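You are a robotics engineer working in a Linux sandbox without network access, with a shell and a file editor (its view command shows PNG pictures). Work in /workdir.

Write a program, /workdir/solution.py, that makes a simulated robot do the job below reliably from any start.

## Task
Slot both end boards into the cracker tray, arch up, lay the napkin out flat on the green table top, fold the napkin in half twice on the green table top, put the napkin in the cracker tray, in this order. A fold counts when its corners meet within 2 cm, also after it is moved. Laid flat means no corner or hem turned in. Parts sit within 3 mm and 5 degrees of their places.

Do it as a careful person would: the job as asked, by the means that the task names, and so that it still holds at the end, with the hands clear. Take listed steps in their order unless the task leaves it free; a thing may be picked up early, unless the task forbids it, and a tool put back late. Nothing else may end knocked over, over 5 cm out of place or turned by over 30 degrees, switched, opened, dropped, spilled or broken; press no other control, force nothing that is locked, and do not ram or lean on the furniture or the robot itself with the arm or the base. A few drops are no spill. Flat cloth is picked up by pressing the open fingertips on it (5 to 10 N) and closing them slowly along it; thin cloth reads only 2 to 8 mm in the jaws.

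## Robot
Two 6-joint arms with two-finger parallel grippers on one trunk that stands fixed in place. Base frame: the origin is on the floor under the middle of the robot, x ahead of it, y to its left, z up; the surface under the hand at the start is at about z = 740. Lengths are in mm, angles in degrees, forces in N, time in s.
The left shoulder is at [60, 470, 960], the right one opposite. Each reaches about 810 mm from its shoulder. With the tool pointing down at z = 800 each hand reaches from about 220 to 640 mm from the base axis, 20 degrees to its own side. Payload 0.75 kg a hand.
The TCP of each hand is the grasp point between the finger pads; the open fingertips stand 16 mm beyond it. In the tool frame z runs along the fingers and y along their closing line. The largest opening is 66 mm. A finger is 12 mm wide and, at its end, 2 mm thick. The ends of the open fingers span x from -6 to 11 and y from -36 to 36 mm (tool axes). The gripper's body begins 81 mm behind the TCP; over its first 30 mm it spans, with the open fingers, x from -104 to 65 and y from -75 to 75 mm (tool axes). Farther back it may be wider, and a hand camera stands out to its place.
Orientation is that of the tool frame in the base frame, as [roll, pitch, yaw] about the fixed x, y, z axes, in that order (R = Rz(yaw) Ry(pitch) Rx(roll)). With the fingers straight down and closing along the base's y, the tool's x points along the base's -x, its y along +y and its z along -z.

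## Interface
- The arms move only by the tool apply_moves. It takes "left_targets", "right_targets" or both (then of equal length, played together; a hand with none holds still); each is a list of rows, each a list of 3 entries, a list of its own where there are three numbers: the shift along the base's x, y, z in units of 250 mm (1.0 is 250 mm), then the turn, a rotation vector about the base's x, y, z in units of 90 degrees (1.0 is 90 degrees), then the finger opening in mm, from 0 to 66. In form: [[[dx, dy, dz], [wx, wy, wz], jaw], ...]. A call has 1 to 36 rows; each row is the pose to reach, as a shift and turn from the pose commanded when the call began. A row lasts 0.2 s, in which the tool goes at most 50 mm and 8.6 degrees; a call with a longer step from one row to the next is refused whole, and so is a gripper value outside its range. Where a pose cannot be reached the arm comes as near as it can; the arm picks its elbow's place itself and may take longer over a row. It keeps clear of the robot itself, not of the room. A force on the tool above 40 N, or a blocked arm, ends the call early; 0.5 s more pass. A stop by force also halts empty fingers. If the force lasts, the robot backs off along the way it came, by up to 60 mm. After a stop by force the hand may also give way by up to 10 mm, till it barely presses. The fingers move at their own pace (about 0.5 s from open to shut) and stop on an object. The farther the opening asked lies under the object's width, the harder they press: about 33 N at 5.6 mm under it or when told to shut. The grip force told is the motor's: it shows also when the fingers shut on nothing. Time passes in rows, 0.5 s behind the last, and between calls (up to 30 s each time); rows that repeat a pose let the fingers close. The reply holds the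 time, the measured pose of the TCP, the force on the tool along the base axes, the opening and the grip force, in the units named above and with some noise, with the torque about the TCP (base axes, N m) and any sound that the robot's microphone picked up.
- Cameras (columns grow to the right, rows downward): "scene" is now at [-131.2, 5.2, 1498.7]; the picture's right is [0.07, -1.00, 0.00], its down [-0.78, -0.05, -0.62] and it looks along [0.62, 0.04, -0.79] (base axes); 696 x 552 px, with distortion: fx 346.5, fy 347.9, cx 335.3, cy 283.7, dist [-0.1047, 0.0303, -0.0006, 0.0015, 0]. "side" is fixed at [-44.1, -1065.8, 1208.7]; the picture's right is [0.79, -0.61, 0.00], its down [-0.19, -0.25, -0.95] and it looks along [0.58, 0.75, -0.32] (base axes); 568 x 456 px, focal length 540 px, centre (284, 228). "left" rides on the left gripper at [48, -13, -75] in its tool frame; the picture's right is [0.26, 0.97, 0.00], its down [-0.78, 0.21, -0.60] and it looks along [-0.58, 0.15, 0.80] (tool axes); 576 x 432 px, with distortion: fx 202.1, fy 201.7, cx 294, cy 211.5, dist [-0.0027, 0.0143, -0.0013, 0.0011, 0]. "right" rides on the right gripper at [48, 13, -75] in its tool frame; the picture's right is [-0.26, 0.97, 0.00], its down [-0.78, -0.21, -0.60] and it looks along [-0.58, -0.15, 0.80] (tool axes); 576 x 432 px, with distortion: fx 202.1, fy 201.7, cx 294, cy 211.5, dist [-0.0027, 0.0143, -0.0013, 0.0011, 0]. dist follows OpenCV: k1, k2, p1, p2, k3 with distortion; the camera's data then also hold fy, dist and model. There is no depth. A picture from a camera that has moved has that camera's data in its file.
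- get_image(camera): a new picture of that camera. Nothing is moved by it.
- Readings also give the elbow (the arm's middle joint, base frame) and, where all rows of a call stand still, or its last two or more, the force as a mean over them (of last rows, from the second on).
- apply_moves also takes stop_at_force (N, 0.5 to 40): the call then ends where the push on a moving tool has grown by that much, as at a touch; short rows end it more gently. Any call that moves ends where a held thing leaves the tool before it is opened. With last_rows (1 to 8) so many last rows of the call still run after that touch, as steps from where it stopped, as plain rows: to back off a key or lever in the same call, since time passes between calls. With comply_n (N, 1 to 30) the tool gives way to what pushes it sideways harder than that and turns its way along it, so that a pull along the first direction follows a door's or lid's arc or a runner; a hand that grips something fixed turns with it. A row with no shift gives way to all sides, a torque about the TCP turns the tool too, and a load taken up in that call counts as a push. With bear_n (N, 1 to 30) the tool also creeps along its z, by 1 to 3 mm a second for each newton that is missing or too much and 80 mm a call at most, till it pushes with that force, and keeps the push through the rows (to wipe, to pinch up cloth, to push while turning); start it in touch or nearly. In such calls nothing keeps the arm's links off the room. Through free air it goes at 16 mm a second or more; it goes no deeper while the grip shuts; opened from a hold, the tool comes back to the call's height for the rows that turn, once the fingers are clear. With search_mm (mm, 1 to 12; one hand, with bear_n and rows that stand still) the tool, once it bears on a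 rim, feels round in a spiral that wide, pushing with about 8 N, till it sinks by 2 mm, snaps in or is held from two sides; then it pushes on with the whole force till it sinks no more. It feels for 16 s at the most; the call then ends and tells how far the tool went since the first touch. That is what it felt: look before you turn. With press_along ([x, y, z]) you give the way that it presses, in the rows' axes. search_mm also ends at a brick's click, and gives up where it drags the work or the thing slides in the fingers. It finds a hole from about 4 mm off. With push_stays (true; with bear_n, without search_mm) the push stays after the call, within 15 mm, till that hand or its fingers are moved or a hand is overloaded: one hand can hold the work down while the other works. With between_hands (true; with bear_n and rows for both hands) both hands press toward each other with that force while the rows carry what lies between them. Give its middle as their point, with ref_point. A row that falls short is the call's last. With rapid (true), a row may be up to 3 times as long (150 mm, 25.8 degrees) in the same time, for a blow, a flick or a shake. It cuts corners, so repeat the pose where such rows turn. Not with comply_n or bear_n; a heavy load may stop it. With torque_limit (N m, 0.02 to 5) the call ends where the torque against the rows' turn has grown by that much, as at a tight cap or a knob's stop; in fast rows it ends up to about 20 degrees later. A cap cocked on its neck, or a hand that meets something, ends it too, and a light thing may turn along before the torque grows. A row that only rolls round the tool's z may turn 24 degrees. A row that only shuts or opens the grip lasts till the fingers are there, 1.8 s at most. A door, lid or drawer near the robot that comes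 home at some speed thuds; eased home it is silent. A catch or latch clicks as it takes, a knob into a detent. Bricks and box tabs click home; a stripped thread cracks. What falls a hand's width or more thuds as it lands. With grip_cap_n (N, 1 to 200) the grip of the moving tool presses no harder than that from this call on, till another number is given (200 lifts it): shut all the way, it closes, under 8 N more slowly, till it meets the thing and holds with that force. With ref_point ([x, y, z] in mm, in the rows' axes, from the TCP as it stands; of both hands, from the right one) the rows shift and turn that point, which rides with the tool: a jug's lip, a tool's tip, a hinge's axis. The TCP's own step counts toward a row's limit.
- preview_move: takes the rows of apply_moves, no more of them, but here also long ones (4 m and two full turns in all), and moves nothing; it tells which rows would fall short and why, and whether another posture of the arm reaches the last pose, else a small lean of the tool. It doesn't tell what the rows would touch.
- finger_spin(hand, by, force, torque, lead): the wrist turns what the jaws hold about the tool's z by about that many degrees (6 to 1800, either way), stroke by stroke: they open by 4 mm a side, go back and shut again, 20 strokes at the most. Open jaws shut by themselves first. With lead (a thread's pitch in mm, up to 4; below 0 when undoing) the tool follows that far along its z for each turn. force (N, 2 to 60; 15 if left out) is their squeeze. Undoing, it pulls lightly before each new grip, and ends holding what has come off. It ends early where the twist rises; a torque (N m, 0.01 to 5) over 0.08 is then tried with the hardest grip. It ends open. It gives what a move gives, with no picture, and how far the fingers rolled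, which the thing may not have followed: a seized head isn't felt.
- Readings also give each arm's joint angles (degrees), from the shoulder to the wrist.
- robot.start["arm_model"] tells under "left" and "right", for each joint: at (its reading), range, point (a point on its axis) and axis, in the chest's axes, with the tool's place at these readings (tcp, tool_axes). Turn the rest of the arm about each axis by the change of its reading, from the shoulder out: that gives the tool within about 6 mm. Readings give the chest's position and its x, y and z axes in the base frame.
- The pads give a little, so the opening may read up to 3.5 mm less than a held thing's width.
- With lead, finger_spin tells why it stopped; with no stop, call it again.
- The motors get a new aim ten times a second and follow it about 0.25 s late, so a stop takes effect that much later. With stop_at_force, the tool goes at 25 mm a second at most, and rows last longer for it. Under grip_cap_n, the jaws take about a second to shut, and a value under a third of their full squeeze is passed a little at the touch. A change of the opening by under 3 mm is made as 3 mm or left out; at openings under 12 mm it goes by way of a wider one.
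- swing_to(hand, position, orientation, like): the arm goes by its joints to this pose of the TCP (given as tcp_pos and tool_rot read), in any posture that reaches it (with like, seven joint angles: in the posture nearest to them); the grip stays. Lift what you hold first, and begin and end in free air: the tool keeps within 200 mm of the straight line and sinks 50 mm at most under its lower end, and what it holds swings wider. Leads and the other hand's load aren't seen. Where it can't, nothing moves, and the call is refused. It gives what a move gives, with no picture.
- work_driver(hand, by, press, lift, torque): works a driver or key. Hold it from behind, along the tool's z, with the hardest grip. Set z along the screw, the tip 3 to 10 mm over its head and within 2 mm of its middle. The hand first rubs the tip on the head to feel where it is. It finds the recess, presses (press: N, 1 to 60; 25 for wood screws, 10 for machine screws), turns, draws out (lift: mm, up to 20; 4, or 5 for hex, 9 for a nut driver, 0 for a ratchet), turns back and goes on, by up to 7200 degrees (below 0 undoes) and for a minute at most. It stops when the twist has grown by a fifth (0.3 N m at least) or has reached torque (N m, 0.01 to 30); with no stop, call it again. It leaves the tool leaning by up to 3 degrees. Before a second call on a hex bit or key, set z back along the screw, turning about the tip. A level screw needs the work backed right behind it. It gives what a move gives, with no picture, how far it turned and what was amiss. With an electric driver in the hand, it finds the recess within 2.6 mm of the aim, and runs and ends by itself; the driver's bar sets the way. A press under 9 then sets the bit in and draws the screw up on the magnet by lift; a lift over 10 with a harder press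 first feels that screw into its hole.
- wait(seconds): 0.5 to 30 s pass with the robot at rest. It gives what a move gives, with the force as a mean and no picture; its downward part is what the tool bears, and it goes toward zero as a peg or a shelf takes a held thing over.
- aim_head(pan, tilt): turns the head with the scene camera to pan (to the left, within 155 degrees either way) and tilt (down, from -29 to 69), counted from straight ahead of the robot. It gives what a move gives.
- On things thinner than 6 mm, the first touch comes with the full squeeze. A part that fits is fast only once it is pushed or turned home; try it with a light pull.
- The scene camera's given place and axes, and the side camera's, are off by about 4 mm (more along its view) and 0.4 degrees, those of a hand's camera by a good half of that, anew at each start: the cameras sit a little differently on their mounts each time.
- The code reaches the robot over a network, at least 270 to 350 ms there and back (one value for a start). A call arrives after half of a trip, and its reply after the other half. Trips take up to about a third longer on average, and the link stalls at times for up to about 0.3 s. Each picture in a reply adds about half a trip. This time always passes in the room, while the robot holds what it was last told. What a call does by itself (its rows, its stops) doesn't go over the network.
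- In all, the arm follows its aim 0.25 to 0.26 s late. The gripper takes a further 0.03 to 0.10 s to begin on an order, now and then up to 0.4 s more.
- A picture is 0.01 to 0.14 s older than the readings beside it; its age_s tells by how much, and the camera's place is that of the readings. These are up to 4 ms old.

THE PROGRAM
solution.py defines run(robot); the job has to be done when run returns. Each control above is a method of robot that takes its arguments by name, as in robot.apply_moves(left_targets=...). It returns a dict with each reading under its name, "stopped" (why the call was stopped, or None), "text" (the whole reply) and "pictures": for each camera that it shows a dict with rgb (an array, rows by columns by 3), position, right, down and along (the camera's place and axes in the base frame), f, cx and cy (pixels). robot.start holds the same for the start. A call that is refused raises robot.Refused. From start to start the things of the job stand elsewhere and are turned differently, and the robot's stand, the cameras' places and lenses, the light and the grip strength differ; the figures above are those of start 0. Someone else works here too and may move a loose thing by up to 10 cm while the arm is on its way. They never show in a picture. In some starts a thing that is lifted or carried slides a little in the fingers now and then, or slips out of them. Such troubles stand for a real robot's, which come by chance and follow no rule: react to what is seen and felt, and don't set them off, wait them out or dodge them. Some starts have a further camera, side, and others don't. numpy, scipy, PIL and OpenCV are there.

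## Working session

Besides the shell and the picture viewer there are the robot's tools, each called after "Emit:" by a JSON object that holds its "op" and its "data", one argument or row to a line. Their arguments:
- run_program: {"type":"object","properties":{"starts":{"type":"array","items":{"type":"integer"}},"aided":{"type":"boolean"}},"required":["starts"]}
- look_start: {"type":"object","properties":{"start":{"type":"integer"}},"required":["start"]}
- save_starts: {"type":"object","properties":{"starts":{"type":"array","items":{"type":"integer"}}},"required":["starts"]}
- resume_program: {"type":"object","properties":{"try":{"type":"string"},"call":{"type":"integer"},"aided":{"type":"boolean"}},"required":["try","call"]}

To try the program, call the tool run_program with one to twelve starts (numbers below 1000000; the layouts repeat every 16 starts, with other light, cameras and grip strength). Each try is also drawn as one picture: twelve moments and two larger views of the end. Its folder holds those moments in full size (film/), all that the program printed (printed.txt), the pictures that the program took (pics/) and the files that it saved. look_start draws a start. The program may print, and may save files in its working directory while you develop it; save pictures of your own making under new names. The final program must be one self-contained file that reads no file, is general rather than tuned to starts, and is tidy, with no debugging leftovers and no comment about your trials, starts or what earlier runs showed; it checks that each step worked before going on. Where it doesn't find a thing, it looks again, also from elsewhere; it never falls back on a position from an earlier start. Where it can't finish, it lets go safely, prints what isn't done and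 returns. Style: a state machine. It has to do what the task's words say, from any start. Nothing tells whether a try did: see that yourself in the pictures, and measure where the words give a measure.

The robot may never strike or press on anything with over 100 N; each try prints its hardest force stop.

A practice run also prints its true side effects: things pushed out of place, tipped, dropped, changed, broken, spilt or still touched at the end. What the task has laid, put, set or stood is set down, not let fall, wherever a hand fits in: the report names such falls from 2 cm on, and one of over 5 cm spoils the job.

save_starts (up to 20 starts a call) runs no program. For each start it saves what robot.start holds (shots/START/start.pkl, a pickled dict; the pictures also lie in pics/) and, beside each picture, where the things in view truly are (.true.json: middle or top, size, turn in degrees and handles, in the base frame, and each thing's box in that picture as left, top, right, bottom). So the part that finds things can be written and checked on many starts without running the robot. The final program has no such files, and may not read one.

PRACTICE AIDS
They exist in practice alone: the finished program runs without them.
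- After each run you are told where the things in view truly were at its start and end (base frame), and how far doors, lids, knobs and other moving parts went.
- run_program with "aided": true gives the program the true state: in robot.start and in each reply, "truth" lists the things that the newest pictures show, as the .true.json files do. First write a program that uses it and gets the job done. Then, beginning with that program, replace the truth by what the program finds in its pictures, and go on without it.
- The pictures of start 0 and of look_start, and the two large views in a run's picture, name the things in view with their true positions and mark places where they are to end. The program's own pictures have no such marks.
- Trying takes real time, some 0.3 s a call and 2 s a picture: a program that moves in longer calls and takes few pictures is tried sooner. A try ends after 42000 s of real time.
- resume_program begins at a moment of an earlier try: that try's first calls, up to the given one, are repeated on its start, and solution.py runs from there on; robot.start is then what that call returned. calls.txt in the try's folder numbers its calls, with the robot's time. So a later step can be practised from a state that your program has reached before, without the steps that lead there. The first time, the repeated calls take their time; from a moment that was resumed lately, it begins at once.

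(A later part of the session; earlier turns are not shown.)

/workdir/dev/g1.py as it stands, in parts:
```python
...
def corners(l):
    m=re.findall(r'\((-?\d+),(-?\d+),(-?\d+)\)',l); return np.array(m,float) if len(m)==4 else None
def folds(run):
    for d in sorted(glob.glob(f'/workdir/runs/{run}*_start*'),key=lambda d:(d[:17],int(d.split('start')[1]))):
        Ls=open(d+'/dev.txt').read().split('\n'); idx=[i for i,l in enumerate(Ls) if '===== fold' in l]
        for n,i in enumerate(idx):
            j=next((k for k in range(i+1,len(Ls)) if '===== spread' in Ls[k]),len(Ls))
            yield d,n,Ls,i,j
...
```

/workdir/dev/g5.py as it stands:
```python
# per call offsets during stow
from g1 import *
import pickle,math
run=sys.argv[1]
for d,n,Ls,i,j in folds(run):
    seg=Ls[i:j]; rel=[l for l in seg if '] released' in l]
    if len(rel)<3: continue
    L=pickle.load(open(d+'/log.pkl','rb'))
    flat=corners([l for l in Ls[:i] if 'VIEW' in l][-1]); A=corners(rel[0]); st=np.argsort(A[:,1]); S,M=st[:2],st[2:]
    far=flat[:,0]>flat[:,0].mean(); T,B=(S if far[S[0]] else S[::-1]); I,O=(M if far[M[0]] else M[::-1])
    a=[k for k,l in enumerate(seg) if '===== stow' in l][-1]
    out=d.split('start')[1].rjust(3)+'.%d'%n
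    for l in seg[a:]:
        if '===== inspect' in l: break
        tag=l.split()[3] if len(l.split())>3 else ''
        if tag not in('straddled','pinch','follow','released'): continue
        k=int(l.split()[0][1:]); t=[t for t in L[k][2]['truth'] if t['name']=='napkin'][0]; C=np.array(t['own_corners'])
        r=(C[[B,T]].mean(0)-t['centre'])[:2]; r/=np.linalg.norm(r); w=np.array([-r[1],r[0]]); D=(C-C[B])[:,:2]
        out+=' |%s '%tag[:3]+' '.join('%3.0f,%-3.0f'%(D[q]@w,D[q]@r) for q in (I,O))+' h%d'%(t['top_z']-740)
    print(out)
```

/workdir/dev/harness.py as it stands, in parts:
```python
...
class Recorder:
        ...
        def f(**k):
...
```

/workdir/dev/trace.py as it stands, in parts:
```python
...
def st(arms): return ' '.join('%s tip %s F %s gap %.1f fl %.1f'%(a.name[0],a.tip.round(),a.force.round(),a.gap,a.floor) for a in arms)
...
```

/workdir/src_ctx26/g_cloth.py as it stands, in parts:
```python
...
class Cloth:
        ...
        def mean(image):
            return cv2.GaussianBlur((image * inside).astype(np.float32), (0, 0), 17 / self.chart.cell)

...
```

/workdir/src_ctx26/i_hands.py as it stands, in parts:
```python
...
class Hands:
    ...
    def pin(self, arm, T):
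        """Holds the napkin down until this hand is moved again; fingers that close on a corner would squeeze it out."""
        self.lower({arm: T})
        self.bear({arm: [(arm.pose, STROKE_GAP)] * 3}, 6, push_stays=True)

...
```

Emit:
{"op": "run_program", "data": {
  "starts": [108,109,110,111,112,113,114,115,116,117,118,119],
  "aided": true
}}

```text
start 108: the program ran to its end; ended at 713 s after 289 calls; force stops 0; side effects: none; picture: runs/095_start108/film.png
truly, at the start (base frame, mm): cracker tray middle [409.0, -300.0, 761.0], turned -98.0 degrees; end board middle [644.0, -271.0, 775.0], turned -124.0 degrees; end board middle [681.0, -296.0, 775.0], turned -124.0 degrees; napkin middle [437.0, 291.0, 757.0], its own corners [[389.0, 340.0, 740.0], [327.0, 268.0, 742.0], [538.0, 235.0, 741.0], [494.0, 418.0, 741.0]], 33% lying open; green table top top [595.0, 40.0, 740.0], turned -90.0 degrees; cracker tray top [409.0, -300.0, 748.0], turned -98.0 degrees; pineapple pulp bundle middle [365.0, -740.0, 763.0], turned -90.0 degrees; small saucer middle [365.0, -740.0, 748.0], turned -90.0 degrees; wooden piston middle [400.0, -635.0, 763.0], turned -90.0 degrees; juice glass middle [345.0, -855.0, 765.0], turned -90.0 degrees; perforated sleeve middle [535.0, -665.0, 775.0], turned -90.0 degrees; juice pan middle [519.0, -815.0, 753.0], turned -90.0 degrees; press frame middle [472.0, -1040.0, 858.0], turned -90.0 degrees
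truly, at the end (base frame, mm): cracker tray middle [412.0, -298.0, 761.0], turned -98.0 degrees; end board middle [297.0, -282.0, 777.0], turned -98.0 degrees; end board middle [527.0, -313.0, 777.0], turned -98.0 degrees; napkin middle [417.0, -288.0, 752.0], its own corners [[350.0, -196.0, 753.0], [353.0, -194.0, 749.0], [352.0, -189.0, 750.0], [359.0, -189.0, 751.0]], 24% lying open; green table top top [595.0, 40.0, 740.0], turned -90.0 degrees; cracker tray top [412.0, -298.0, 748.0], turned -98.0 degrees; wooden piston middle [400.0, -635.0, 763.0], turned -90.0 degrees; pineapple pulp bundle middle [365.0, -740.0, 763.0], turned -90.0 degrees; small saucer middle [365.0, -740.0, 748.0], turned -90.0 degrees; perforated sleeve middle [535.0, -665.0, 775.0], turned -90.0 degrees
orient; fetch board; seat board; fetch board; seat board; spread; drag; spread; hang; spread; hang; spread; hang; spread; hang; spread; shove; draw back; spread; smooth; spread; fold; check fold; aim; check fold; aim; check fold; aim; check fold; check fold; gather; check fold; stow; inspect; tidy; 
bbdhhhhimFaaaIgTy 4 0.24 d [ 5  7  7  7  9 12] trial  d [ 5  5  7  8  8 12]
calls 289 sim 712 real 1615

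start 109: the program ran to its end; ended at 647 s after 277 calls; force stops 0; side effects: none; picture: runs/095_start109/film.png
truly, at the start (base frame, mm): cracker tray middle [363.0, -240.0, 761.0], turned -93.0 degrees; end board middle [573.0, -130.0, 775.0], turned -118.0 degrees; end board middle [612.0, -151.0, 775.0], turned -118.0 degrees; napkin middle [368.0, 427.0, 761.0], its own corners [[323.0, 470.0, 741.0], [273.0, 386.0, 748.0], [477.0, 423.0, 741.0], [433.0, 533.0, 741.0]], 24% lying open; green table top top [545.0, 90.0, 740.0], turned -90.0 degrees; cracker tray top [363.0, -240.0, 748.0], turned -93.0 degrees; pineapple pulp bundle middle [315.0, -690.0, 763.0], turned -90.0 degrees; small saucer middle [315.0, -690.0, 748.0], turned -90.0 degrees; wooden piston middle [350.0, -585.0, 763.0], turned -90.0 degrees; perforated sleeve middle [485.0, -615.0, 775.0], turned -90.0 degrees; juice glass middle [295.0, -805.0, 765.0], turned -90.0 degrees; juice pan middle [469.0, -765.0, 753.0], turned -90.0 degrees; press frame middle [422.0, -990.0, 858.0], turned -90.0 degrees
truly, at the end (base frame, mm): cracker tray middle [360.0, -241.0, 761.0], turned -93.0 degrees; end board middle [245.0, -234.0, 777.0], turned -93.0 degrees; end board middle [476.0, -247.0, 777.0], turned -93.0 degrees; napkin middle [371.0, -235.0, 753.0], its own corners [[459.0, -160.0, 754.0], [454.0, -155.0, 751.0], [456.0, -156.0, 751.0], [461.0, -160.0, 751.0]], 24% lying open; green table top top [545.0, 90.0, 740.0], turned -90.0 degrees; cracker tray top [360.0, -241.0, 748.0], turned -93.0 degrees; wooden piston middle [350.0, -585.0, 763.0], turned -90.0 degrees; pineapple pulp bundle middle [315.0, -690.0, 763.0], turned -90.0 degrees; small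 saucer middle [315.0, -690.0, 748.0], turned -90.0 degrees; perforated sleeve middle [485.0, -615.0, 775.0], turned -90.0 degrees; juice glass middle [295.0, -805.0, 765.0], turned -90.0 degrees
orient; fetch board; seat board; setback: Setback('the board did not go into its slot')
count boards; seat board; fetch board; seat board; spread; drag; spread; hang; spread; hang; spread; shove; draw back; spread; fold; check fold; aim; check fold; aim; check fold; aim; check fold; aim; check fold; check fold; gather; check fold; stow; inspect; tidy; 
b?bdhhiFaaaaIgTy 4  open 0.24 d [1 3 5 6 7 8] trial n 0.24 d [2 4 6 6 8 9]
calls 277 sim 647 real 1402

start 110: the program ran to its end; ended at 523 s after 216 calls; force stops 0; side effects: none; picture: runs/095_start110/film.png
truly, at the start (base frame, mm): cracker tray middle [420.0, -298.0, 761.0], turned -83.0 degrees; end board middle [648.0, -266.0, 775.0], turned -74.0 degrees; end board middle [690.0, -254.0, 775.0], turned -74.0 degrees; napkin middle [459.0, 288.0, 760.0], its own corners [[442.0, 351.0, 741.0], [354.0, 302.0, 744.0], [549.0, 203.0, 741.0], [567.0, 363.0, 741.0]], 26% lying open; green table top top [595.0, 40.0, 740.0], turned -90.0 degrees; cracker tray top [420.0, -298.0, 748.0], turned -83.0 degrees; pineapple pulp bundle middle [365.0, -740.0, 763.0], turned -90.0 degrees; small saucer middle [365.0, -740.0, 748.0], turned -90.0 degrees; wooden piston middle [400.0, -635.0, 763.0], turned -90.0 degrees; juice glass middle [345.0, -855.0, 765.0], turned -90.0 degrees; perforated sleeve middle [535.0, -665.0, 775.0], turned -90.0 degrees; juice pan middle [519.0, -815.0, 753.0], turned -90.0 degrees; press frame middle [472.0, -1040.0, 858.0], turned -90.0 degrees
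truly, at the end (base frame, mm): cracker tray middle [415.0, -297.0, 761.0], turned -84.0 degrees; end board middle [300.0, -307.0, 777.0], turned -84.0 degrees; end board middle [531.0, -284.0, 777.0], turned -84.0 degrees; napkin middle [428.0, -286.0, 752.0], its own corners [[511.0, -203.0, 751.0], [487.0, -199.0, 753.0], [507.0, -191.0, 749.0], [499.0, -192.0, 751.0]], 26% lying open; green table top top [595.0, 40.0, 740.0], turned -90.0 degrees; cracker tray top [415.0, -297.0, 748.0], turned -84.0 degrees; wooden piston middle [400.0, -635.0, 763.0], turned -90.0 degrees; pineapple pulp bundle middle [365.0, -740.0, 763.0], turned -90.0 degrees; small saucer middle [365.0, -740.0, 748.0], turned -90.0 degrees; perforated sleeve middle [535.0, -665.0, 775.0], turned -90.0 degrees
orient; fetch board; seat board; fetch board; seat board; spread; drag; spread; hang; spread; hang; spread; shove; draw back; spread; fold; check fold; aim; check fold; aim; check fold; aim; check fold; gather; check fold; stow; inspect; tidy; 
bbdhhiFaaagTy 4 0.25 d [ 8 13 14 16 21 23] trial  d [ 8 13 14 16 22 24]
calls 216 sim 522 real 1179

start 111: the program ran to its end; ended at 567 s after 221 calls; force stops 0; side effects: none; picture: runs/095_start111/film.png
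truly, at the start (base frame, mm): cracker tray middle [360.0, -174.0, 761.0], turned -93.0 degrees; end board middle [586.0, -141.0, 775.0], turned -76.0 degrees; end board middle [629.0, -130.0, 775.0], turned -76.0 degrees; napkin middle [421.0, 405.0, 757.0], its own corners [[385.0, 453.0, 741.0], [315.0, 373.0, 741.0], [524.0, 367.0, 741.0], [532.0, 509.0, 745.0]], 30% lying open; green table top top [545.0, 90.0, 740.0], turned -90.0 degrees; cracker tray top [360.0, -174.0, 748.0], turned -93.0 degrees; pineapple pulp bundle middle [315.0, -690.0, 763.0], turned -90.0 degrees; small saucer middle [315.0, -690.0, 748.0], turned -90.0 degrees; wooden piston middle [350.0, -585.0, 763.0], turned -90.0 degrees; perforated sleeve middle [485.0, -615.0, 775.0], turned -90.0 degrees; juice glass middle [295.0, -805.0, 765.0], turned -90.0 degrees; juice pan middle [469.0, -765.0, 753.0], turned -90.0 degrees; press frame middle [422.0, -990.0, 858.0], turned -90.0 degrees
truly, at the end (base frame, mm): cracker tray middle [357.0, -175.0, 761.0], turned -93.0 degrees; end board middle [242.0, -169.0, 777.0], turned 87.0 degrees; end board middle [473.0, -181.0, 777.0], turned -93.0 degrees; napkin middle [377.0, -167.0, 751.0], its own corners [[464.0, -84.0, 749.0], [467.0, -83.0, 750.0], [462.0, -89.0, 751.0], [448.0, -97.0, 752.0]], 25% lying open; green table top top [545.0, 90.0, 740.0], turned -90.0 degrees; cracker tray top [357.0, -175.0, 748.0], turned -93.0 degrees; wooden piston middle [350.0, -585.0, 763.0], turned -90.0 degrees; pineapple pulp bundle middle [315.0, -690.0, 763.0], turned -90.0 degrees; small saucer middle [315.0, -690.0, 748.0], turned -90.0 degrees; perforated sleeve middle [485.0, -615.0, 775.0], turned -90.0 degrees; juice glass middle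 [295.0, -805.0, 765.0], turned -90.0 degrees
orient; fetch board; seat board; fetch board; seat board; spread; drag; spread; hang; spread; hang; spread; hang; spread; shove; draw back; spread; fold; check fold; aim; check fold; aim; check fold; aim; check fold; gather; check fold; stow; inspect; tidy; 
bbdhhhiFaaagTy 4 0.25 d [ 4  5  8 16 20 24] trial  d [ 3  6  8 16 21 24]
calls 221 sim 567 real 1180

start 112: the program ran to its end; ended at 483 s after 198 calls; force stops 0; side effects: none; picture: runs/095_start112/film.png
truly, at the start (base frame, mm): cracker tray middle [418.0, -350.0, 761.0], turned -8.0 degrees; end board middle [612.0, -293.0, 775.0], turned -100.0 degrees; end board middle [655.0, -301.0, 775.0], turned -100.0 degrees; napkin middle [425.0, 376.0, 759.0], its own corners [[376.0, 390.0, 740.0], [350.0, 308.0, 741.0], [526.0, 376.0, 741.0], [437.0, 501.0, 741.0]], 28% lying open; green table top top [595.0, 40.0, 740.0], turned -90.0 degrees; cracker tray top [418.0, -350.0, 748.0], turned -8.0 degrees; pineapple pulp bundle middle [365.0, -740.0, 763.0], turned -90.0 degrees; small saucer middle [365.0, -740.0, 748.0], turned -90.0 degrees; juice glass middle [345.0, -855.0, 765.0], turned -90.0 degrees; wooden piston middle [400.0, -635.0, 763.0], turned -90.0 degrees; perforated sleeve middle [535.0, -665.0, 775.0], turned -90.0 degrees; juice pan middle [519.0, -815.0, 753.0], turned -90.0 degrees; press frame middle [472.0, -1040.0, 858.0], turned -90.0 degrees
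truly, at the end (base frame, mm): cracker tray middle [416.0, -350.0, 761.0], turned -8.0 degrees; end board middle [399.0, -464.0, 777.0], turned -8.0 degrees; end board middle [432.0, -235.0, 777.0], turned -8.0 degrees; napkin middle [415.0, -343.0, 751.0], its own corners [[346.0, -247.0, 750.0], [337.0, -265.0, 751.0], [344.0, -247.0, 749.0], [342.0, -250.0, 749.0]], 25% lying open; green table top top [595.0, 40.0, 740.0], turned -90.0 degrees; cracker tray top [416.0, -350.0, 748.0], turned -8.0 degrees; wooden piston middle [400.0, -635.0, 763.0], turned -90.0 degrees; pineapple pulp bundle middle [365.0, -740.0, 763.0], turned -90.0 degrees; small saucer middle [365.0, -740.0, 748.0], turned -90.0 degrees; perforated sleeve middle [535.0, -665.0, 775.0], turned -90.0 degrees
orient; fetch board; seat board; fetch board; seat board; spread; drag; spread; hang; spread; turn; spread; shove; draw back; spread; fold; check fold; aim; check fold; aim; check fold; aim; check fold; gather; check fold; stow; inspect; tidy; 
bbdhtiFaaagTy 4 0.25 d [ 2  3  5 17 19 21] trial  d [ 2  4  5 16 19 20]
calls 198 sim 482 real 973

start 113: the program ran to its end; ended at 385 s after 249 calls; force stops 0; side effects: party napkin on the floor; picture: runs/095_start113/film.png
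truly, at the start (base frame, mm): cracker tray middle [449.0, -191.0, 761.0], turned -166.0 degrees; end board middle [701.0, -272.0, 775.0], turned -118.0 degrees; end board middle [740.0, -292.0, 775.0], turned -118.0 degrees; napkin middle [422.0, 371.0, 758.0], its own corners [[381.0, 409.0, 741.0], [324.0, 338.0, 741.0], [523.0, 323.0, 741.0], [490.0, 479.0, 741.0]], 28% lying open; green table top top [645.0, 40.0, 740.0], turned -90.0 degrees; cracker tray top [449.0, -191.0, 748.0], turned -166.0 degrees; pineapple pulp bundle middle [415.0, -740.0, 763.0], turned -90.0 degrees; small saucer middle [415.0, -740.0, 748.0], turned -90.0 degrees; wooden piston middle [450.0, -635.0, 763.0], turned -90.0 degrees; juice glass middle [395.0, -855.0, 765.0], turned -90.0 degrees; perforated sleeve middle [585.0, -665.0, 775.0], turned -90.0 degrees; juice pan middle [569.0, -815.0, 753.0], turned -90.0 degrees; leaflet middle [785.0, 128.0, 873.0], turned -72.0 degrees
truly, at the end (base frame, mm): cracker tray middle [451.0, -190.0, 761.0], turned -166.0 degrees; end board middle [424.0, -77.0, 777.0], turned -166.0 degrees; end board middle [479.0, -302.0, 777.0], turned -166.0 degrees; napkin middle [287.0, 133.0, 14.0], its own corners [[357.0, 309.0, 1.0], [187.0, 149.0, 16.0], [354.0, -15.0, 1.0], [348.0, 54.0, 11.0]], 30% lying open; green table top top [645.0, 40.0, 740.0], turned -90.0 degrees; cracker tray top [451.0, -190.0, 748.0], turned -166.0 degrees; wooden piston middle [450.0, -635.0, 763.0], turned -90.0 degrees; pineapple pulp bundle middle [415.0, -740.0, 763.0], turned -90.0 degrees; small saucer middle [415.0, -740.0, 748.0], turned -90.0 degrees
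orient; fetch board; seat board; fetch board; seat board; spread; drag; spread; hang; draw back; setback: Setback('the napkin is not to be seen')
set down; spread; setback: Setback('the napkin is not to be seen')
set down; spread; setback: Setback('the napkin is not to be seen')
set down; spread; setback: Setback('the napkin is not to be seen')
set down; spread; setback: Setback('the napkin is not to be seen')
set down; spread; setback: Setback('the napkin is not to be seen')
set down; spread; setback: Setback('the napkin is not to be seen')
set down; spread; setback: Setback('the napkin is not to be seen')
set down; spread; setback: Setback('the napkin is not to be seen')
set down; spread; setback: Setback('the napkin is not to be seen')
set down; spread; setback: Setback('the napkin is not to be seen')
set down; spread; setback: Setback('the napkin is not to be seen')
set down; spread; setback: Setback('the napkin is not to be seen')
set down; spread; setback: Setback('the napkin is not to be seen')
set down; spread; setback: Setback('the napkin is not to be seen')
set down; spread; setback: Setback('the napkin is not to be seen')
set down; spread; setback: Setback('the napkin is not to be seen')
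set down; spread; setback: Setback('the napkin is not to be seen')
set down; spread; setback: Setback('the napkin is not to be seen')
set down; spread; setback: Setback('the napkin is not to be seen')
set down; spread; setback: Setback('the napkin is not to be seen')
set down; spread; setback: Setback('the napkin is not to be seen')
set down; spread; setback: Setback('the napkin is not to be seen')
set down; spread; setback: Setback('the napkin is not to be seen')
set down; spread; setback: Setback('the napkin is not to be seen')
give up; 
bbdh!!!!!!!!!!!!!!!!!!!!!!!!!g 1  [ 70 187 234 235 255 324] calls 249 sim 385 real 803

start 114: the program ran to its end; ended at 554 s after 239 calls; force stops 0; side effects: none; picture: runs/095_start114/film.png
truly, at the start (base frame, mm): cracker tray middle [420.0, -344.0, 761.0], turned 176.0 degrees; end board middle [635.0, -310.0, 775.0], turned -120.0 degrees; end board middle [673.0, -332.0, 775.0], turned -120.0 degrees; napkin middle [454.0, 333.0, 758.0], its own corners [[426.0, 385.0, 741.0], [341.0, 343.0, 741.0], [533.0, 252.0, 741.0], [528.0, 413.0, 743.0]], 29% lying open; green table top top [595.0, 40.0, 740.0], turned -90.0 degrees; cracker tray top [420.0, -344.0, 748.0], turned 176.0 degrees; pineapple pulp bundle middle [365.0, -740.0, 763.0], turned -90.0 degrees; small saucer middle [365.0, -740.0, 748.0], turned -90.0 degrees; juice glass middle [345.0, -855.0, 765.0], turned -90.0 degrees; wooden piston middle [400.0, -635.0, 763.0], turned -90.0 degrees; perforated sleeve middle [535.0, -665.0, 775.0], turned -90.0 degrees; juice pan middle [519.0, -815.0, 753.0], turned -90.0 degrees; press frame middle [472.0, -1040.0, 858.0], turned -90.0 degrees; leaflet middle [723.0, 115.0,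 873.0], turned -78.0 degrees
truly, at the end (base frame, mm): cracker tray middle [415.0, -348.0, 761.0], turned 176.0 degrees; end board middle [407.0, -463.0, 777.0], turned -4.0 degrees; end board middle [423.0, -232.0, 777.0], turned -4.0 degrees; napkin middle [416.0, -328.0, 757.0], its own corners [[361.0, -258.0, 753.0], [348.0, -253.0, 755.0], [356.0, -232.0, 749.0], [356.0, -232.0, 750.0]], 22% lying open; green table top top [595.0, 40.0, 740.0], turned -90.0 degrees; cracker tray top [415.0, -348.0, 748.0], turned 176.0 degrees; wooden piston middle [400.0, -635.0, 763.0], turned -90.0 degrees; pineapple pulp bundle middle [365.0, -740.0, 763.0], turned -90.0 degrees; small saucer middle [365.0, -740.0, 748.0], turned -90.0 degrees; perforated sleeve middle [535.0, -665.0, 775.0], turned -90.0 degrees
orient; fetch board; setback: Setback('the board slipped from the fingers')
count boards; find board; seat board; fetch board; seat board; spread; drag; spread; hang; spread; turn; spread; shove; draw back; spread; fold; check fold; aim; check fold; aim; check fold; aim; check fold; gather; check fold; stow; inspect; tidy; 
b?fbdhtiFaaagTy 4 0.22 d [ 7 14 22 23 28 29] trial  d [ 1 14 23 23 27 27]
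calls 239 sim 553 real 1084

start 115: the program ran to its end; ended at 548 s after 239 calls; force stops 0; side effects: none; picture: runs/095_start115/film.png
truly, at the start (base frame, mm): cracker tray middle [424.0, -257.0, 761.0], turned -95.0 degrees; end board middle [646.0, -157.0, 775.0], turned -86.0 degrees; end board middle [690.0, -154.0, 775.0], turned -86.0 degrees; napkin middle [503.0, 403.0, 756.0], its own corners [[456.0, 439.0, 740.0], [428.0, 330.0, 741.0], [617.0, 362.0, 741.0], [582.0, 530.0, 741.0]], 32% lying open; green table top top [595.0, 90.0, 740.0], turned -90.0 degrees; cracker tray top [424.0, -257.0, 748.0], turned -95.0 degrees; pineapple pulp bundle middle [365.0, -690.0, 763.0], turned -90.0 degrees; small saucer middle [365.0, -690.0, 748.0], turned -90.0 degrees; juice glass middle [345.0, -805.0, 765.0], turned -90.0 degrees; wooden piston middle [400.0, -585.0, 763.0], turned -90.0 degrees; perforated sleeve middle [535.0, -615.0, 775.0], turned -90.0 degrees; juice pan middle [519.0, -765.0, 753.0], turned -90.0 degrees; press frame middle [472.0, -990.0, 858.0], turned -90.0 degrees
truly, at the end (base frame, mm): cracker tray middle [430.0, -252.0, 761.0], turned -94.0 degrees; end board middle [313.0, -242.0, 777.0], turned -94.0 degrees; end board middle [545.0, -261.0, 777.0], turned -94.0 degrees; napkin middle [435.0, -238.0, 752.0], its own corners [[361.0, -154.0, 751.0], [374.0, -158.0, 754.0], [363.0, -139.0, 749.0], [360.0, -139.0, 750.0]], 26% lying open; green table top top [595.0, 90.0, 740.0], turned -90.0 degrees; cracker tray top [430.0, -252.0, 748.0], turned -94.0 degrees; wooden piston middle [400.0, -585.0, 763.0], turned -90.0 degrees; pineapple pulp bundle middle [365.0, -690.0, 763.0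], turned -90.0 degrees; small saucer middle [365.0, -690.0, 748.0], turned -90.0 degrees; perforated sleeve middle [535.0, -615.0, 775.0], turned -90.0 degrees; juice glass middle [345.0, -805.0, 765.0], turned -90.0 degrees
orient; fetch board; seat board; setback: Setback('the board did not go into its slot')
count boards; seat board; fetch board; seat board; spread; drag; spread; hang; spread; turn; spread; shove; draw back; spread; smooth; spread; fold; check fold; aim; check fold; aim; check fold; aim; check fold; aim; check fold; gather; check fold; stow; inspect; tidy; 
b?bdhtimFaaaagTy 4 0.25 d [ 3 14 14 15 23 25] trial  d [ 3 14 15 15 23 24]
calls 239 sim 547 real 1140

start 116: the program ran to its end; ended at 573 s after 247 calls; force stops 0; side effects: none; picture: runs/095_start116/film.png
truly, at the start (base frame, mm): cracker tray middle [351.0, -256.0, 761.0], turned -87.0 degrees; end board middle [565.0, -134.0, 775.0], turned -111.0 degrees; end board middle [606.0, -149.0, 775.0], turned -111.0 degrees; napkin middle [397.0, 352.0, 759.0], its own corners [[378.0, 427.0, 741.0], [302.0, 354.0, 741.0], [480.0, 277.0, 741.0], [510.0, 408.0, 741.0]], 26% lying open; green table top top [545.0, 90.0, 740.0], turned -90.0 degrees; cracker tray top [351.0, -256.0, 748.0], turned -87.0 degrees; pineapple pulp bundle middle [315.0, -690.0, 763.0], turned -90.0 degrees; small saucer middle [315.0, -690.0, 748.0], turned -90.0 degrees; wooden piston middle [350.0, -585.0, 763.0], turned -90.0 degrees; perforated sleeve middle [485.0, -615.0, 775.0], turned -90.0 degrees; juice glass middle [295.0, -805.0, 765.0], turned -90.0 degrees; juice pan middle [469.0, -765.0, 753.0], turned -90.0 degrees; press frame middle [422.0, -990.0, 858.0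], turned -90.0 degrees
truly, at the end (base frame, mm): cracker tray middle [347.0, -255.0, 761.0], turned -87.0 degrees; end board middle [232.0, -260.0, 777.0], turned -87.0 degrees; end board middle [462.0, -249.0, 777.0], turned -87.0 degrees; napkin middle [352.0, -245.0, 752.0], its own corners [[436.0, -164.0, 751.0], [424.0, -162.0, 752.0], [435.0, -161.0, 749.0], [435.0, -160.0, 750.0]], 24% lying open; green table top top [545.0, 90.0, 740.0], turned -90.0 degrees; cracker tray top [347.0, -255.0, 748.0], turned -87.0 degrees; wooden piston middle [350.0, -585.0, 763.0], turned -90.0 degrees; pineapple pulp bundle middle [315.0, -690.0, 763.0], turned -90.0 degrees; small saucer middle [315.0, -690.0, 748.0], turned -90.0 degrees; perforated sleeve middle [485.0, -615.0, 775.0], turned -90.0 degrees; juice glass middle [295.0, -805.0, 765.0], turned -90.0 degrees
orient; fetch board; seat board; fetch board; seat board; spread; drag; spread; hang; spread; turn; spread; shove; draw back; spread; fold; check fold; aim; check fold; aim; check fold; check fold; aim; check fold; aim; check fold; gather; check fold; stow; inspect; tidy; 
bbdhtiFaaIaagTy 4 0.24 d [ 2  3  4 11 11 12] trial  d [ 1  4  4 11 11 12]
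calls 247 sim 572 real 1242

start 117: the program ran to its end; ended at 489 s after 199 calls; force stops 0; side effects: none; picture: runs/095_start117/film.png
truly, at the start (base frame, mm): cracker tray middle [412.0, -325.0, 761.0], turned -97.0 degrees; end board middle [634.0, -233.0, 775.0], turned -101.0 degrees; end board middle [677.0, -241.0, 775.0], turned -101.0 degrees; napkin middle [461.0, 363.0, 758.0], its own corners [[439.0, 424.0, 741.0], [358.0, 369.0, 744.0], [551.0, 301.0, 741.0], [537.0, 446.0, 741.0]], 24% lying open; green table top top [595.0, 40.0, 740.0], turned -90.0 degrees; cracker tray top [412.0, -325.0, 748.0], turned -97.0 degrees; pineapple pulp bundle middle [365.0, -740.0, 763.0], turned -90.0 degrees; small saucer middle [365.0, -740.0, 748.0], turned -90.0 degrees; wooden piston middle [400.0, -635.0, 763.0], turned -90.0 degrees; juice glass middle [345.0, -855.0, 765.0], turned -90.0 degrees; perforated sleeve middle [535.0, -665.0, 775.0], turned -90.0 degrees; juice pan middle [519.0, -815.0, 753.0], turned -90.0 degrees; leaflet middle [747.0, 119.0, 873.0], turned -87.0 degrees
truly, at the end (base frame, mm): cracker tray middle [414.0, -322.0, 761.0], turned -97.0 degrees; end board middle [299.0, -307.0, 777.0], turned -97.0 degrees; end board middle [529.0, -335.0, 777.0], turned -97.0 degrees; napkin middle [419.0, -305.0, 752.0], its own corners [[359.0, -206.0, 752.0], [345.0, -225.0, 753.0], [351.0, -204.0, 749.0], [349.0, -206.0, 750.0]], 26% lying open; green table top top [595.0, 40.0, 740.0], turned -90.0 degrees; cracker tray top [414.0, -322.0, 748.0], turned -97.0 degrees; wooden piston middle [400.0, -635.0, 763.0], turned -90.0 degrees; pineapple pulp bundle middle [365.0, -740.0, 763.0],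 turned -90.0 degrees; small saucer middle [365.0, -740.0, 748.0], turned -90.0 degrees; perforated sleeve middle [535.0, -665.0, 775.0], turned -90.0 degrees
orient; fetch board; seat board; fetch board; seat board; spread; drag; spread; hang; spread; turn; spread; shove; draw back; spread; fold; check fold; aim; check fold; aim; check fold; aim; check fold; gather; check fold; stow; inspect; tidy; 
bbdhtiFaaagTy 4 0.25 d [ 3  9 10 20 22 25] trial  d [ 3  9 10 20 22 24]
calls 199 sim 488 real 1006

start 118: the program ran to its end; ended at 487 s after 208 calls; force stops 1, the hardest at 43 N; side effects: none; picture: runs/095_start118/film.png
truly, at the start (base frame, mm): cracker tray middle [352.0, -332.0, 761.0], turned -84.0 degrees; end board middle [595.0, -253.0, 775.0], turned -81.0 degrees; end board middle [638.0, -246.0, 775.0], turned -81.0 degrees; napkin middle [344.0, 309.0, 760.0], its own corners [[311.0, 363.0, 741.0], [245.0, 282.0, 742.0], [453.0, 275.0, 741.0], [368.0, 401.0, 743.0]], 25% lying open; green table top top [545.0, 90.0, 740.0], turned -90.0 degrees; cracker tray top [352.0, -332.0, 748.0], turned -84.0 degrees; pineapple pulp bundle middle [315.0, -690.0, 763.0], turned -90.0 degrees; small saucer middle [315.0, -690.0, 748.0], turned -90.0 degrees; juice glass middle [295.0, -805.0, 765.0], turned -90.0 degrees; wooden piston middle [350.0, -585.0, 763.0], turned -90.0 degrees; perforated sleeve middle [485.0, -615.0, 775.0], turned -90.0 degrees; leaflet middle [694.0, 172.0, 873.0], turned -100.0 degrees; juice pan middle [469.0, -765.0, 753.0], turned -90.0 degrees; press frame middle [422.0, -990.0, 858.0], turned -90.0 degrees
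truly, at the end (base frame, mm): cracker tray middle [347.0, -334.0, 761.0], turned -85.0 degrees; end board middle [232.0, -343.0, 777.0], turned -85.0 degrees; end board middle [463.0, -324.0, 777.0], turned -85.0 degrees; napkin middle [352.0, -312.0, 752.0], its own corners [[426.0, -222.0, 751.0], [406.0, -222.0, 751.0], [424.0, -212.0, 749.0], [419.0, -213.0, 751.0]], 25% lying open; green table top top [545.0, 90.0, 740.0], turned -90.0 degrees; cracker tray top [347.0, -334.0, 748.0], turned -85.0 degrees; wooden piston middle [350.0, -585.0, 763.0], turned -90.0 degrees; pineapple pulp bundle middle [315.0, -690.0, 763.0], turned -90.0 degrees; small saucer middle [315.0, -690.0, 748.0], turned -90.0 degrees; perforated sleeve middle [485.0, -615.0, 775.0], turned -90.0 degrees; juice glass middle [295.0, -805.0, 765.0], turned -90.0 degrees
orient; fetch board; seat board; fetch board; seat board; spread; drag; spread; hang; spread; hang; spread; shove; draw back; spread; fold; check fold; aim; check fold; aim; check fold; aim; check fold; gather; check fold; stow; inspect; tidy; 
bbdhhiFaaagTy 4 0.24 d [ 6  9 11 16 20 22] trial  d [ 5 10 11 16 20 21]
calls 208 sim 487 real 1088

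start 119: the program ran to its end; ended at 717 s after 306 calls; force stops 0; side effects: none; picture: runs/095_start119/film.png
truly, at the start (base frame, mm): cracker tray middle [462.0, -347.0, 761.0], turned 92.0 degrees; end board middle [663.0, -233.0, 775.0], turned -81.0 degrees; end board middle [706.0, -226.0, 775.0], turned -81.0 degrees; napkin middle [449.0, 323.0, 758.0], its own corners [[412.0, 355.0, 741.0], [344.0, 310.0, 742.0], [527.0, 256.0, 741.0], [544.0, 413.0, 741.0]], 28% lying open; green table top top [645.0, 40.0, 740.0], turned -90.0 degrees; cracker tray top [462.0, -347.0, 748.0], turned 92.0 degrees; pineapple pulp bundle middle [415.0, -740.0, 763.0], turned -90.0 degrees; small saucer middle [415.0, -740.0, 748.0], turned -90.0 degrees; juice glass middle [395.0, -855.0, 765.0], turned -90.0 degrees; wooden piston middle [450.0, -635.0, 763.0], turned -90.0 degrees; perforated sleeve middle [585.0, -665.0, 775.0], turned -90.0 degrees; juice pan middle [569.0, -815.0, 753.0], turned -90.0 degrees
truly, at the end (base frame, mm): cracker tray middle [467.0, -345.0, 761.0], turned 92.0 degrees; end board middle [351.0, -349.0, 777.0], turned -88.0 degrees; end board middle [582.0, -341.0, 777.0], turned -88.0 degrees; napkin middle [470.0, -329.0, 752.0], its own corners [[396.0, -238.0, 751.0], [410.0, -252.0, 765.0], [387.0, -245.0, 749.0], [388.0, -244.0, 753.0]], 25% lying open; green table top top [645.0, 40.0, 740.0], turned -90.0 degrees; cracker tray top [467.0, -345.0, 748.0], turned 92.0 degrees; wooden piston middle [450.0, -635.0, 763.0], turned -90.0 degrees; pineapple pulp bundle middle [415.0, -740.0, 763.0], turned -90.0 degrees; small saucer middle [415.0, -740.0, 748.0], turned -90.0 degrees
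orient; fetch board; seat board; fetch board; seat board; spread; drag; spread; hang; spread; hang; spread; hang; spread; hang; spread; shove; draw back; spread; smooth; spread; fold; check fold; aim; check fold; aim; check fold; aim; check fold; check fold; gather; check fold; stow; inspect; tidy; 
bbdhhhhimFaaaIgTy 4 0.26 d [ 4 10 12 25 28 31] trial  d [ 4 10 12 24 26 29]
calls 306 sim 716 real 1780
```

```bash
cd /workdir; python3 dev/g3.py 095 2>/dev/null || (cd dev; python3 g3.py 095); cd dev; python3 g5.py 095; grep -h "ironed\|iron:" ../runs/095_start*/dev.txt | cut -c1-150
```

```text
108.0 o +4 |   3,10   -3,4    19,6  | -78   2,10   -4,5    16,6  | -74   3,10   -4,4    10,5  | -73   1,9    -5,4     5,3  |G   2,8    -4,4     4,2  |G   2,8    -4,4     4,2  |TRAY  -1,5    -7,1     4,-1 |TRAY  -2,5    -8,1     4,0  
109.0 o +0 |   7,3   -11,4    -0,10 | -69   7,3   -12,4    -1,10 | -72   6,3   -14,4   -12,6  | -65   6,3   -14,4   -11,6  | -20   6,3   -15,4   -11,6  |G   6,3   -13,3    -8,3  |G   2,-2    0,3     0,3  |TRAY  -1,0    -8,1    -6,-1 |TRAY  -2,1    -8,2    -7,0  
110.0 o -6 |   5,-4  -11,0    17,-9 | -71   5,-4  -12,1    10,-7 | -65   5,-4  -12,-1    5,-10| -58   4,-3  -12,1     1,-11|G   4,-3  -12,1     1,-11|TRAY   6,-6  -11,-7   10,-19|TRAY   6,-6  -11,-7   11,-19
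111.0 o +0 |   2,6     3,-0   20,-10| -76   1,5     2,-0   14,-8 | -78   1,6     2,0    12,-8 | -79   1,6     2,-0    9,-9 |G   1,6     2,-0    9,-9 |TRAY  -1,4    -2,-4    2,-20|TRAY  -1,3    -2,-5    2,-21
112.0 o -5 |   4,-0   -6,4    17,-6 | -96   4,-0   -7,4    10,-5 | -77   4,-0   -8,3     9,-5 | -36   3,-1   -8,3     7,-5 |G   3,-1   -8,3     7,-5 |TRAY   2,-1   -3,-1   16,-10|TRAY   3,-1   -2,-1   16,-10
114.0 o -6 |   8,-3   40,-54  30,-17| -92   8,-2   34,-47  26,-16| -97   7,-2   33,-47  21,-16| -40   7,-2   31,-44  22,-17|G   7,-2   31,-44  22,-17|TRAY   5,-6   23,-35  35,-24|TRAY   0,0    10,-25  18,-14
115.0 o -2 |   6,4    22,-3   37,-10| -74   6,3    22,-3   28,-8 | -48   5,3    20,-4   24,-8 | -88   5,3    19,-4   14,-11| -16   4,3    20,-6   13,-13|G   4,3    15,-5   13,-11|TRAY   2,3    10,-10   3,-22|TRAY   2,2    11,-11   2,-22
116.0 o -5 |   8,2     5,2    28,-9 |-102   7,0     4,0    28,-9 |-114   7,1     4,0    28,-8 | +22   5,0     1,0    22,-9 | -30   5,1     1,1    19,-9 | -14   4,1     0,1    10,-8 |G   4,1     0,1    10,-8 |TRAY   1,1    -2,-1    8,-8 |TRAY   1,1    -3,-1    7,-8 
117.0 o -4 |   3,-2   -6,1    20,-7 |-113   2,-0   -7,1    14,-4 | -74   2,-1   -7,1    10,-5 | -41   3,-1   -7,1    10,-6 |G   3,-1   -7,1    10,-6 |TRAY   3,-0   -6,-5   18,-13|TRAY   3,-1   -5,-6   17,-14
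118.0 o -2 |   3,-0   -5,1    26,-13| -75   3,-1   -5,1    11,-9 | -68   3,-1   -6,1     8,-10| -70   2,0    -7,1     8,-10|G   2,0    -7,1     8,-10|TRAY   4,-4   -6,-7   10,-19|TRAY   4,-4   -7,-7    9,-19
119.0 o-10 |   2,2   -17,4     6,-20| -70   2,1   -18,3    -7,-17| -72   2,2   -18,3   -15,-19| -69   2,1   -18,3   -14,-21|G   1,2   -18,3   -14,-18|G  -2,-2  -11,0   -11,-21|TRAY  -2,-1  -12,-2  -13,-23|TRAY  -1,0   -11,-1  -12,-21
108.0 |str  -5,4     3,2   h10 |pin  -5,3     4,2   h25 |fol  -5,2     3,1   h43 |fol  -9,0     2,0   h37 |rel  -7,1     4,-1  h32
109.0 |str  -1,4     1,3   h15 |pin  -1,4     1,3   h29 |fol  -1,5     1,4   h45 |fol  -8,1    -6,-1  h34 |rel  -8,1    -6,-1  h44
110.0 |str -13,-0   -0,-14 h21 |pin -13,-0    0,-15 h31 |fol -13,-1    3,-12 h46 |fol -10,-8   11,-20 h40 |rel -11,-7   10,-19 h38
111.0 |str   2,-0    9,-9  h15 |pin   2,-0    9,-9  h26 |fol   2,-1    9,-9  h38 |fol  -2,-5    1,-19 h29 |rel  -2,-4    2,-20 h29
112.0 |str  -8,2     7,-5  h21 |pin  -7,2     9,-7  h21 |fol  -7,2     9,-8  h39 |fol  -2,-0   16,-11 h34 |rel  -3,-1   16,-10 h32
114.0 |str  30,-40  20,-19 h21 |pin  30,-41  22,-19 h29 |fol  29,-37  24,-19 h46 |fol  24,-34  35,-23 h41 |rel  23,-35  35,-24 h46
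115.0 |str  15,-4   12,-11 h22 |pin  15,-4   13,-11 h27 |fol  15,-5   13,-14 h42 |fol  10,-10   2,-23 h39 |rel  10,-10   3,-22 h38
116.0 |str   0,0     8,-9  h16 |pin   1,-0    9,-10 h31 |fol   0,0     9,-10 h47 |fol  -3,-2    8,-8  h43 |rel  -2,-1    8,-8  h40
117.0 |str  -7,1    10,-5  h20 |pin  -7,1    11,-6  h26 |fol  -7,1    11,-7  h41 |fol  -6,-6   17,-15 h36 |rel  -6,-5   18,-13 h34
118.0 |str  -6,1     9,-10 h20 |pin  -7,1     8,-10 h26 |fol  -6,-1    8,-12 h46 |fol  -6,-8    9,-20 h35 |rel  -6,-7   10,-19 h37
119.0 |str -12,0   -10,-19 h18 |pin -14,0   -10,-19 h28 |fol -13,1   -12,-19 h44 |fol -12,-1  -13,-22 h37 |rel -12,-2  -13,-23 h37
[231 t567 r1278] ironed 1 (387,169,5) (394,166,1) (393,175,2) (399,170,3) top 19 open 0.27 d [ 7  8  9  9  9 12]
[251 t622 r1417] ironed -1 (399,164,5) (403,162,1) (401,170,2) (407,166,3) top 10 open 0.27 d [6 6 7 7 8 8]
[210 t504 r1055] ironed 1 (453,229,4) (449,225,3) (444,228,4) (463,227,1) top 21 open 0.27 d [ 6  6  9 11 14 19]
[228 t537 r1136] ironed -1 (460,221,3) (452,218,3) (446,221,4) (465,221,1) top 16 open 0.27 d [ 5  7  9 13 14 19]
[173 t404 r812] ironed 1 (393,142,3) (375,123,3) (398,143,1) (391,141,2) top 21 open 0.27 d [ 2  5  7 24 26 31]
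[191 t435 r945] ironed -1 (406,126,2) (392,108,3) (407,126,1) (402,124,2) top 18 open 0.26 d [ 1  4  5 19 23 24]
[239 t582 r1411] ironed 1 (457,163,4) (454,141,19) (439,159,1) (438,161,5) top 19 open 0.27 d [ 5 19 19 27 29 30]
[257 t613 r1482] ironed -1 (457,163,4) (454,141,19) (439,159,1) (438,161,5) top 19 open 0.27 d [ 5 19 19 27 29 30]
```

```bash
cd /workdir; grep -v "  bear" runs/095_start113/dev.txt | awk '/===== hang/{f=1} f' | head -16 | cut -c1-260
```

```text
[83 t169 r201] ===== hang
[83 t169 r201] edges [(4.8, [578, 80], [582, 345]), (5.3, [570, 70], [582, 345]), (6.2, [570, 70], [595, 257])]
[83 t169 r202] take l [388. 257.] yaw 120 lean 10 r [453. 101.] yaw -110 lean 35
[88 t184 r229] pinch l tip [396. 253. 743.] F [-2.  1. 13.] gap 5.3 fl 1.1 r tip [467. 106. 743.] F [ 0. -1. 11.] gap 1.8 fl -0.5 (417,329,6) (341,243,29) (539,112,1) (578,343,1) top 55 open 0.44 d [117 162 234 239 249 259]
[89 t186 r238] follow l tip [399. 252. 762.] F [-1.  0. -4.] gap 3.2 fl 1.1 r tip [469. 106. 763.] F [ 7.  8. -4.] gap 1.8 fl -0.5 (427,315,1) (319,206,22) (537,112,1) (578,343,1) top 66 open 0.45 d [154 155 231 235 238 294]
[90 t190 r260] follow l tip [ 417.  170. 1111.] F [-6.  5. -6.] gap 3.2 fl 1.1 r tip [ 418.    7. 1109.] F [-1. -0. -2.] gap 1.8 fl -0.5 (451,184,320) (364,167,263) (380,-15,278) (431,176,176) top 397 open 0.17 d [105 110 146 183 215 222]
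[92 t195 r279]   stopped: stopped in row 12 (left hand): the force on the tool changed by as much as was asked; the commanded pose now lies on the row's line, as far along as the tool got
[92 t195 r279] stretched l tip [ 408.  209. 1112.] F [-6.  2. -4.] gap 3.2 fl 1.1 r tip [ 404.   18. 1113.] F [-2.  1. -0.] gap 1.8 fl -0.5 span 191
[93 t195 r281] lay end [240. 158.] line 90 travel [-1.  0.] run 350  l [275. 253.] yaw 93 lean 24 r [275.  63.] yaw -133 lean 6
[94 t199 r296] follow l tip [ 591.  247. 1034.] F [-9.  2. -3.] gap 3.2 fl 1.1 r tip [ 592.   67. 1026.] F [-9. -7. -2.] gap 1.8 fl -0.5 (629,255,250) (574,229,185) (573,82,190) (644,236,94) top 316 open 0.16 d [ 89 115 147 158 191 195]
[95 t204 r315] follow l tip [314. 254. 764.] F [ 1. -4.  2.] gap 3.2 fl 1.1 r tip [311.  63. 761.] F [-5. -6.  3.] gap 1.8 fl -0.5 (340,283,1) (368,222,0) (340,25,1) (510,236,1) top 54 open 0.40 d [ 67 143 176 199 258 271]
[96 t207 r330] follow l tip [273. 254. 754.] F [ 3. -4. -2.] gap 3.2 fl 1.1 r tip [274.  65. 752.] F [-3. -7.  1.] gap 1.8 fl -0.5 (324,306,1) (332,210,1) (307,26,1) (491,243,1) top 45 open 0.45 d [ 96 162 178 186 281 285]
[98 t210 r340] released (357,309,-739) (187,149,-724) (354,-15,-739) (348,54,-729) top -671 open 0.30 d [ 70 187 234 235 255 324]
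[98 t210 r340] laid out (357,309,-739) (187,149,-724) (354,-15,-739) (348,54,-729) top -671 open 0.30 d [ 70 187 234 235 255 324]
[98 t210 r340] ===== draw_back
[105 t222 r369] SETBACK in view_napkin the napkin is not to be seen
```

```bash
cd /workdir/dev; cat > g8.py <<'E'
from g1 import *
import pickle
rows=[]
for run in ('065','067','094','095'):
  for d,n,Ls,i,j in folds(run):
    seg=Ls[i:j]; rel=[l for l in seg if '] released' in l]; pin=[l for l in seg if '] pinch' in l]
    if len(rel)<2 or not pin: continue
    flat=corners([l for l in Ls[:i] if 'VIEW' in l][-1]); A=corners(rel[0]); st=np.argsort(A[:,1]); S,M=st[:2],st[2:]
    if flat is None or A is None: continue
    far=flat[:,0]>flat[:,0].mean(); 
    if far[S].sum()!=1: continue
    T,B=(S if far[S[0]] else S[::-1]); I,O=(M if far[M[0]] else M[::-1])
    u=(A[[I,O]].mean(0)-A[[T,B]].mean(0))[:2]; u/=np.linalg.norm(u); v=np.array([u[1],-u[0]])
    o=((A[B]-A[T]+A[O]-A[I])[:2]@u)/2; ns=(A[T]-A[B])[:2]@v; nm=(A[I]-A[O])[:2]@v
    tips=np.array([[float(x) for x in m.split()] for m in re.findall(r'tip \[(.*?)\]',pin[0])])
    if len(tips)<2: continue
    F=flat[:,:2]; 
    def off(p,a,b): t=(F[a]-F[b]); return (p[:2]-(F[a]+F[b])/2)@t/np.linalg.norm(t)
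    el,er=off(tips[0],I,O),off(tips[1],T,B)
    skew=np.linalg.norm(F[B]-F[I])-np.linalg.norm(F[T]-F[O])
    gaps=[float(x) for x in re.findall(r'gap (\S+)',pin[0])]
    rows.append((o,ns,nm,er,el,skew,gaps[1],gaps[0],int(run)))
R=np.array(rows); R=R[(np.abs(R[:,:3])<22).all(1)]; print(len(R),'mean',R.mean(0).round(1),'sd',R.std(0).round(1))
def reg(y,X,names):
    X1=np.c_[X,np.ones(len(y))]; c=np.linalg.lstsq(X1,y,rcond=None)[0]; r=y-X1@c; se=np.sqrt(np.diag(np.linalg.inv(X1.T@X1)))*r.std()
    print('  ',' '.join('%s %.2f(%.2f)'%z for z in zip(names+['1'],c,se)),'res %.1f of %.1f'%(r.std(),y.std()))
print('o'); reg(R[:,0],R[:,[1,2,5]],['ns','nm','skew']); reg(R[:,0],R[:,[3,4,5]],['er','el','skew'])
print('ns'); reg(R[:,1],R[:,[3,4,5]],['er','el','skew'])
print('nm'); reg(R[:,2],R[:,[3,4,5]],['er','el','skew'])
print(R[-33:,:8].round().astype(int).tolist())
E
python3 g8.py
```

```text
49 mean [-2.2  3.7  1.8  6.4  9.2  2.3  3.7  3.9 85.1] sd [ 5.   4.6  5.4  4.5  4.1  9.   2.   2.2 13.3]
o
   ns -0.26(0.07) nm 0.29(0.06) skew -0.53(0.04) 1 -0.56(0.45) res 2.1 of 5.0
   er 0.39(0.10) el -0.32(0.11) skew -0.51(0.04) 1 -0.57(0.89) res 2.5 of 5.0
ns
   er -0.49(0.15) el 0.11(0.16) skew -0.14(0.06) 1 6.11(1.31) res 3.7 of 4.6
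nm
   er 0.26(0.20) el -0.64(0.21) skew 0.02(0.08) 1 6.00(1.71) res 4.9 of 5.4
[[3, 7, 4, 4, 8, -6, 5, 5], [-3, 1, 3, 5, 10, 2, 2, 7], [-5, 3, 3, 1, 0, 4, 4, 8], [-6, 5, 2, 2, 3, 6, 8, 2], [-11, 6, -18, 9, 15, 6, 2, 4], [-2, -1, 5, 10, 12, 9, 2, 2], [-3, 2, 1, 9, 16, 5, 2, 2], [-11, -15, 2, 21, 16, 30, 2, 8], [-8, 15, 3, 8, 7, 9, 8, 2], [6, 7, 2, 4, 8, -16, 7, 2], [11, -2, 5, 13, 12, -12, 3, 8], [-7, 3, 4, 14, 12, 15, 7, 6], [-2, 1, 5, 10, 12, 1, 2, 6], [5, 4, 3, 5, 8, -16, 6, 5], [2, 1, 0, 10, 8, -2, 4, 4], [-2, 4, 6, 14, 10, 5, 6, 7], [3, 7, -12, 10, 19, -20, 2, 2], [5, 5, 3, 2, 5, -8, 4, 2], [-3, 4, 2, 3, 6, 6, 2, 2], [-3, 8, 2, 1, 9, -1, 2, 7], [-6, 1, 2, 1, 6, 11, 2, 2], [-5, 2, 3, 2, 4, 8, 2, 3], [3, 9, 4, 4, 8, -13, 2, 2], [0, 19, 3, -1, 9, 0, 4, 7], [-7, 0, 1, 1, 10, 10, 2, 4], [0, 5, 4, 11, 13, 2, 2, 6], [-5, 3, 0, 4, 10, 6, 2, 3], [-7, 5, 4, 6, 0, 13, 8, 2], [-2, 7, 0, 7, 14, -1, 2, 2], [-5, 7, 3, 9, 11, 7, 6, 2], [-4, 2, 2, 9, 9, 9, 3, 2], [-3, 2, 6, 10, 11, 11, 7, 7], [-11, 3, 17, 3, 8, 9, 2, 2]]
```

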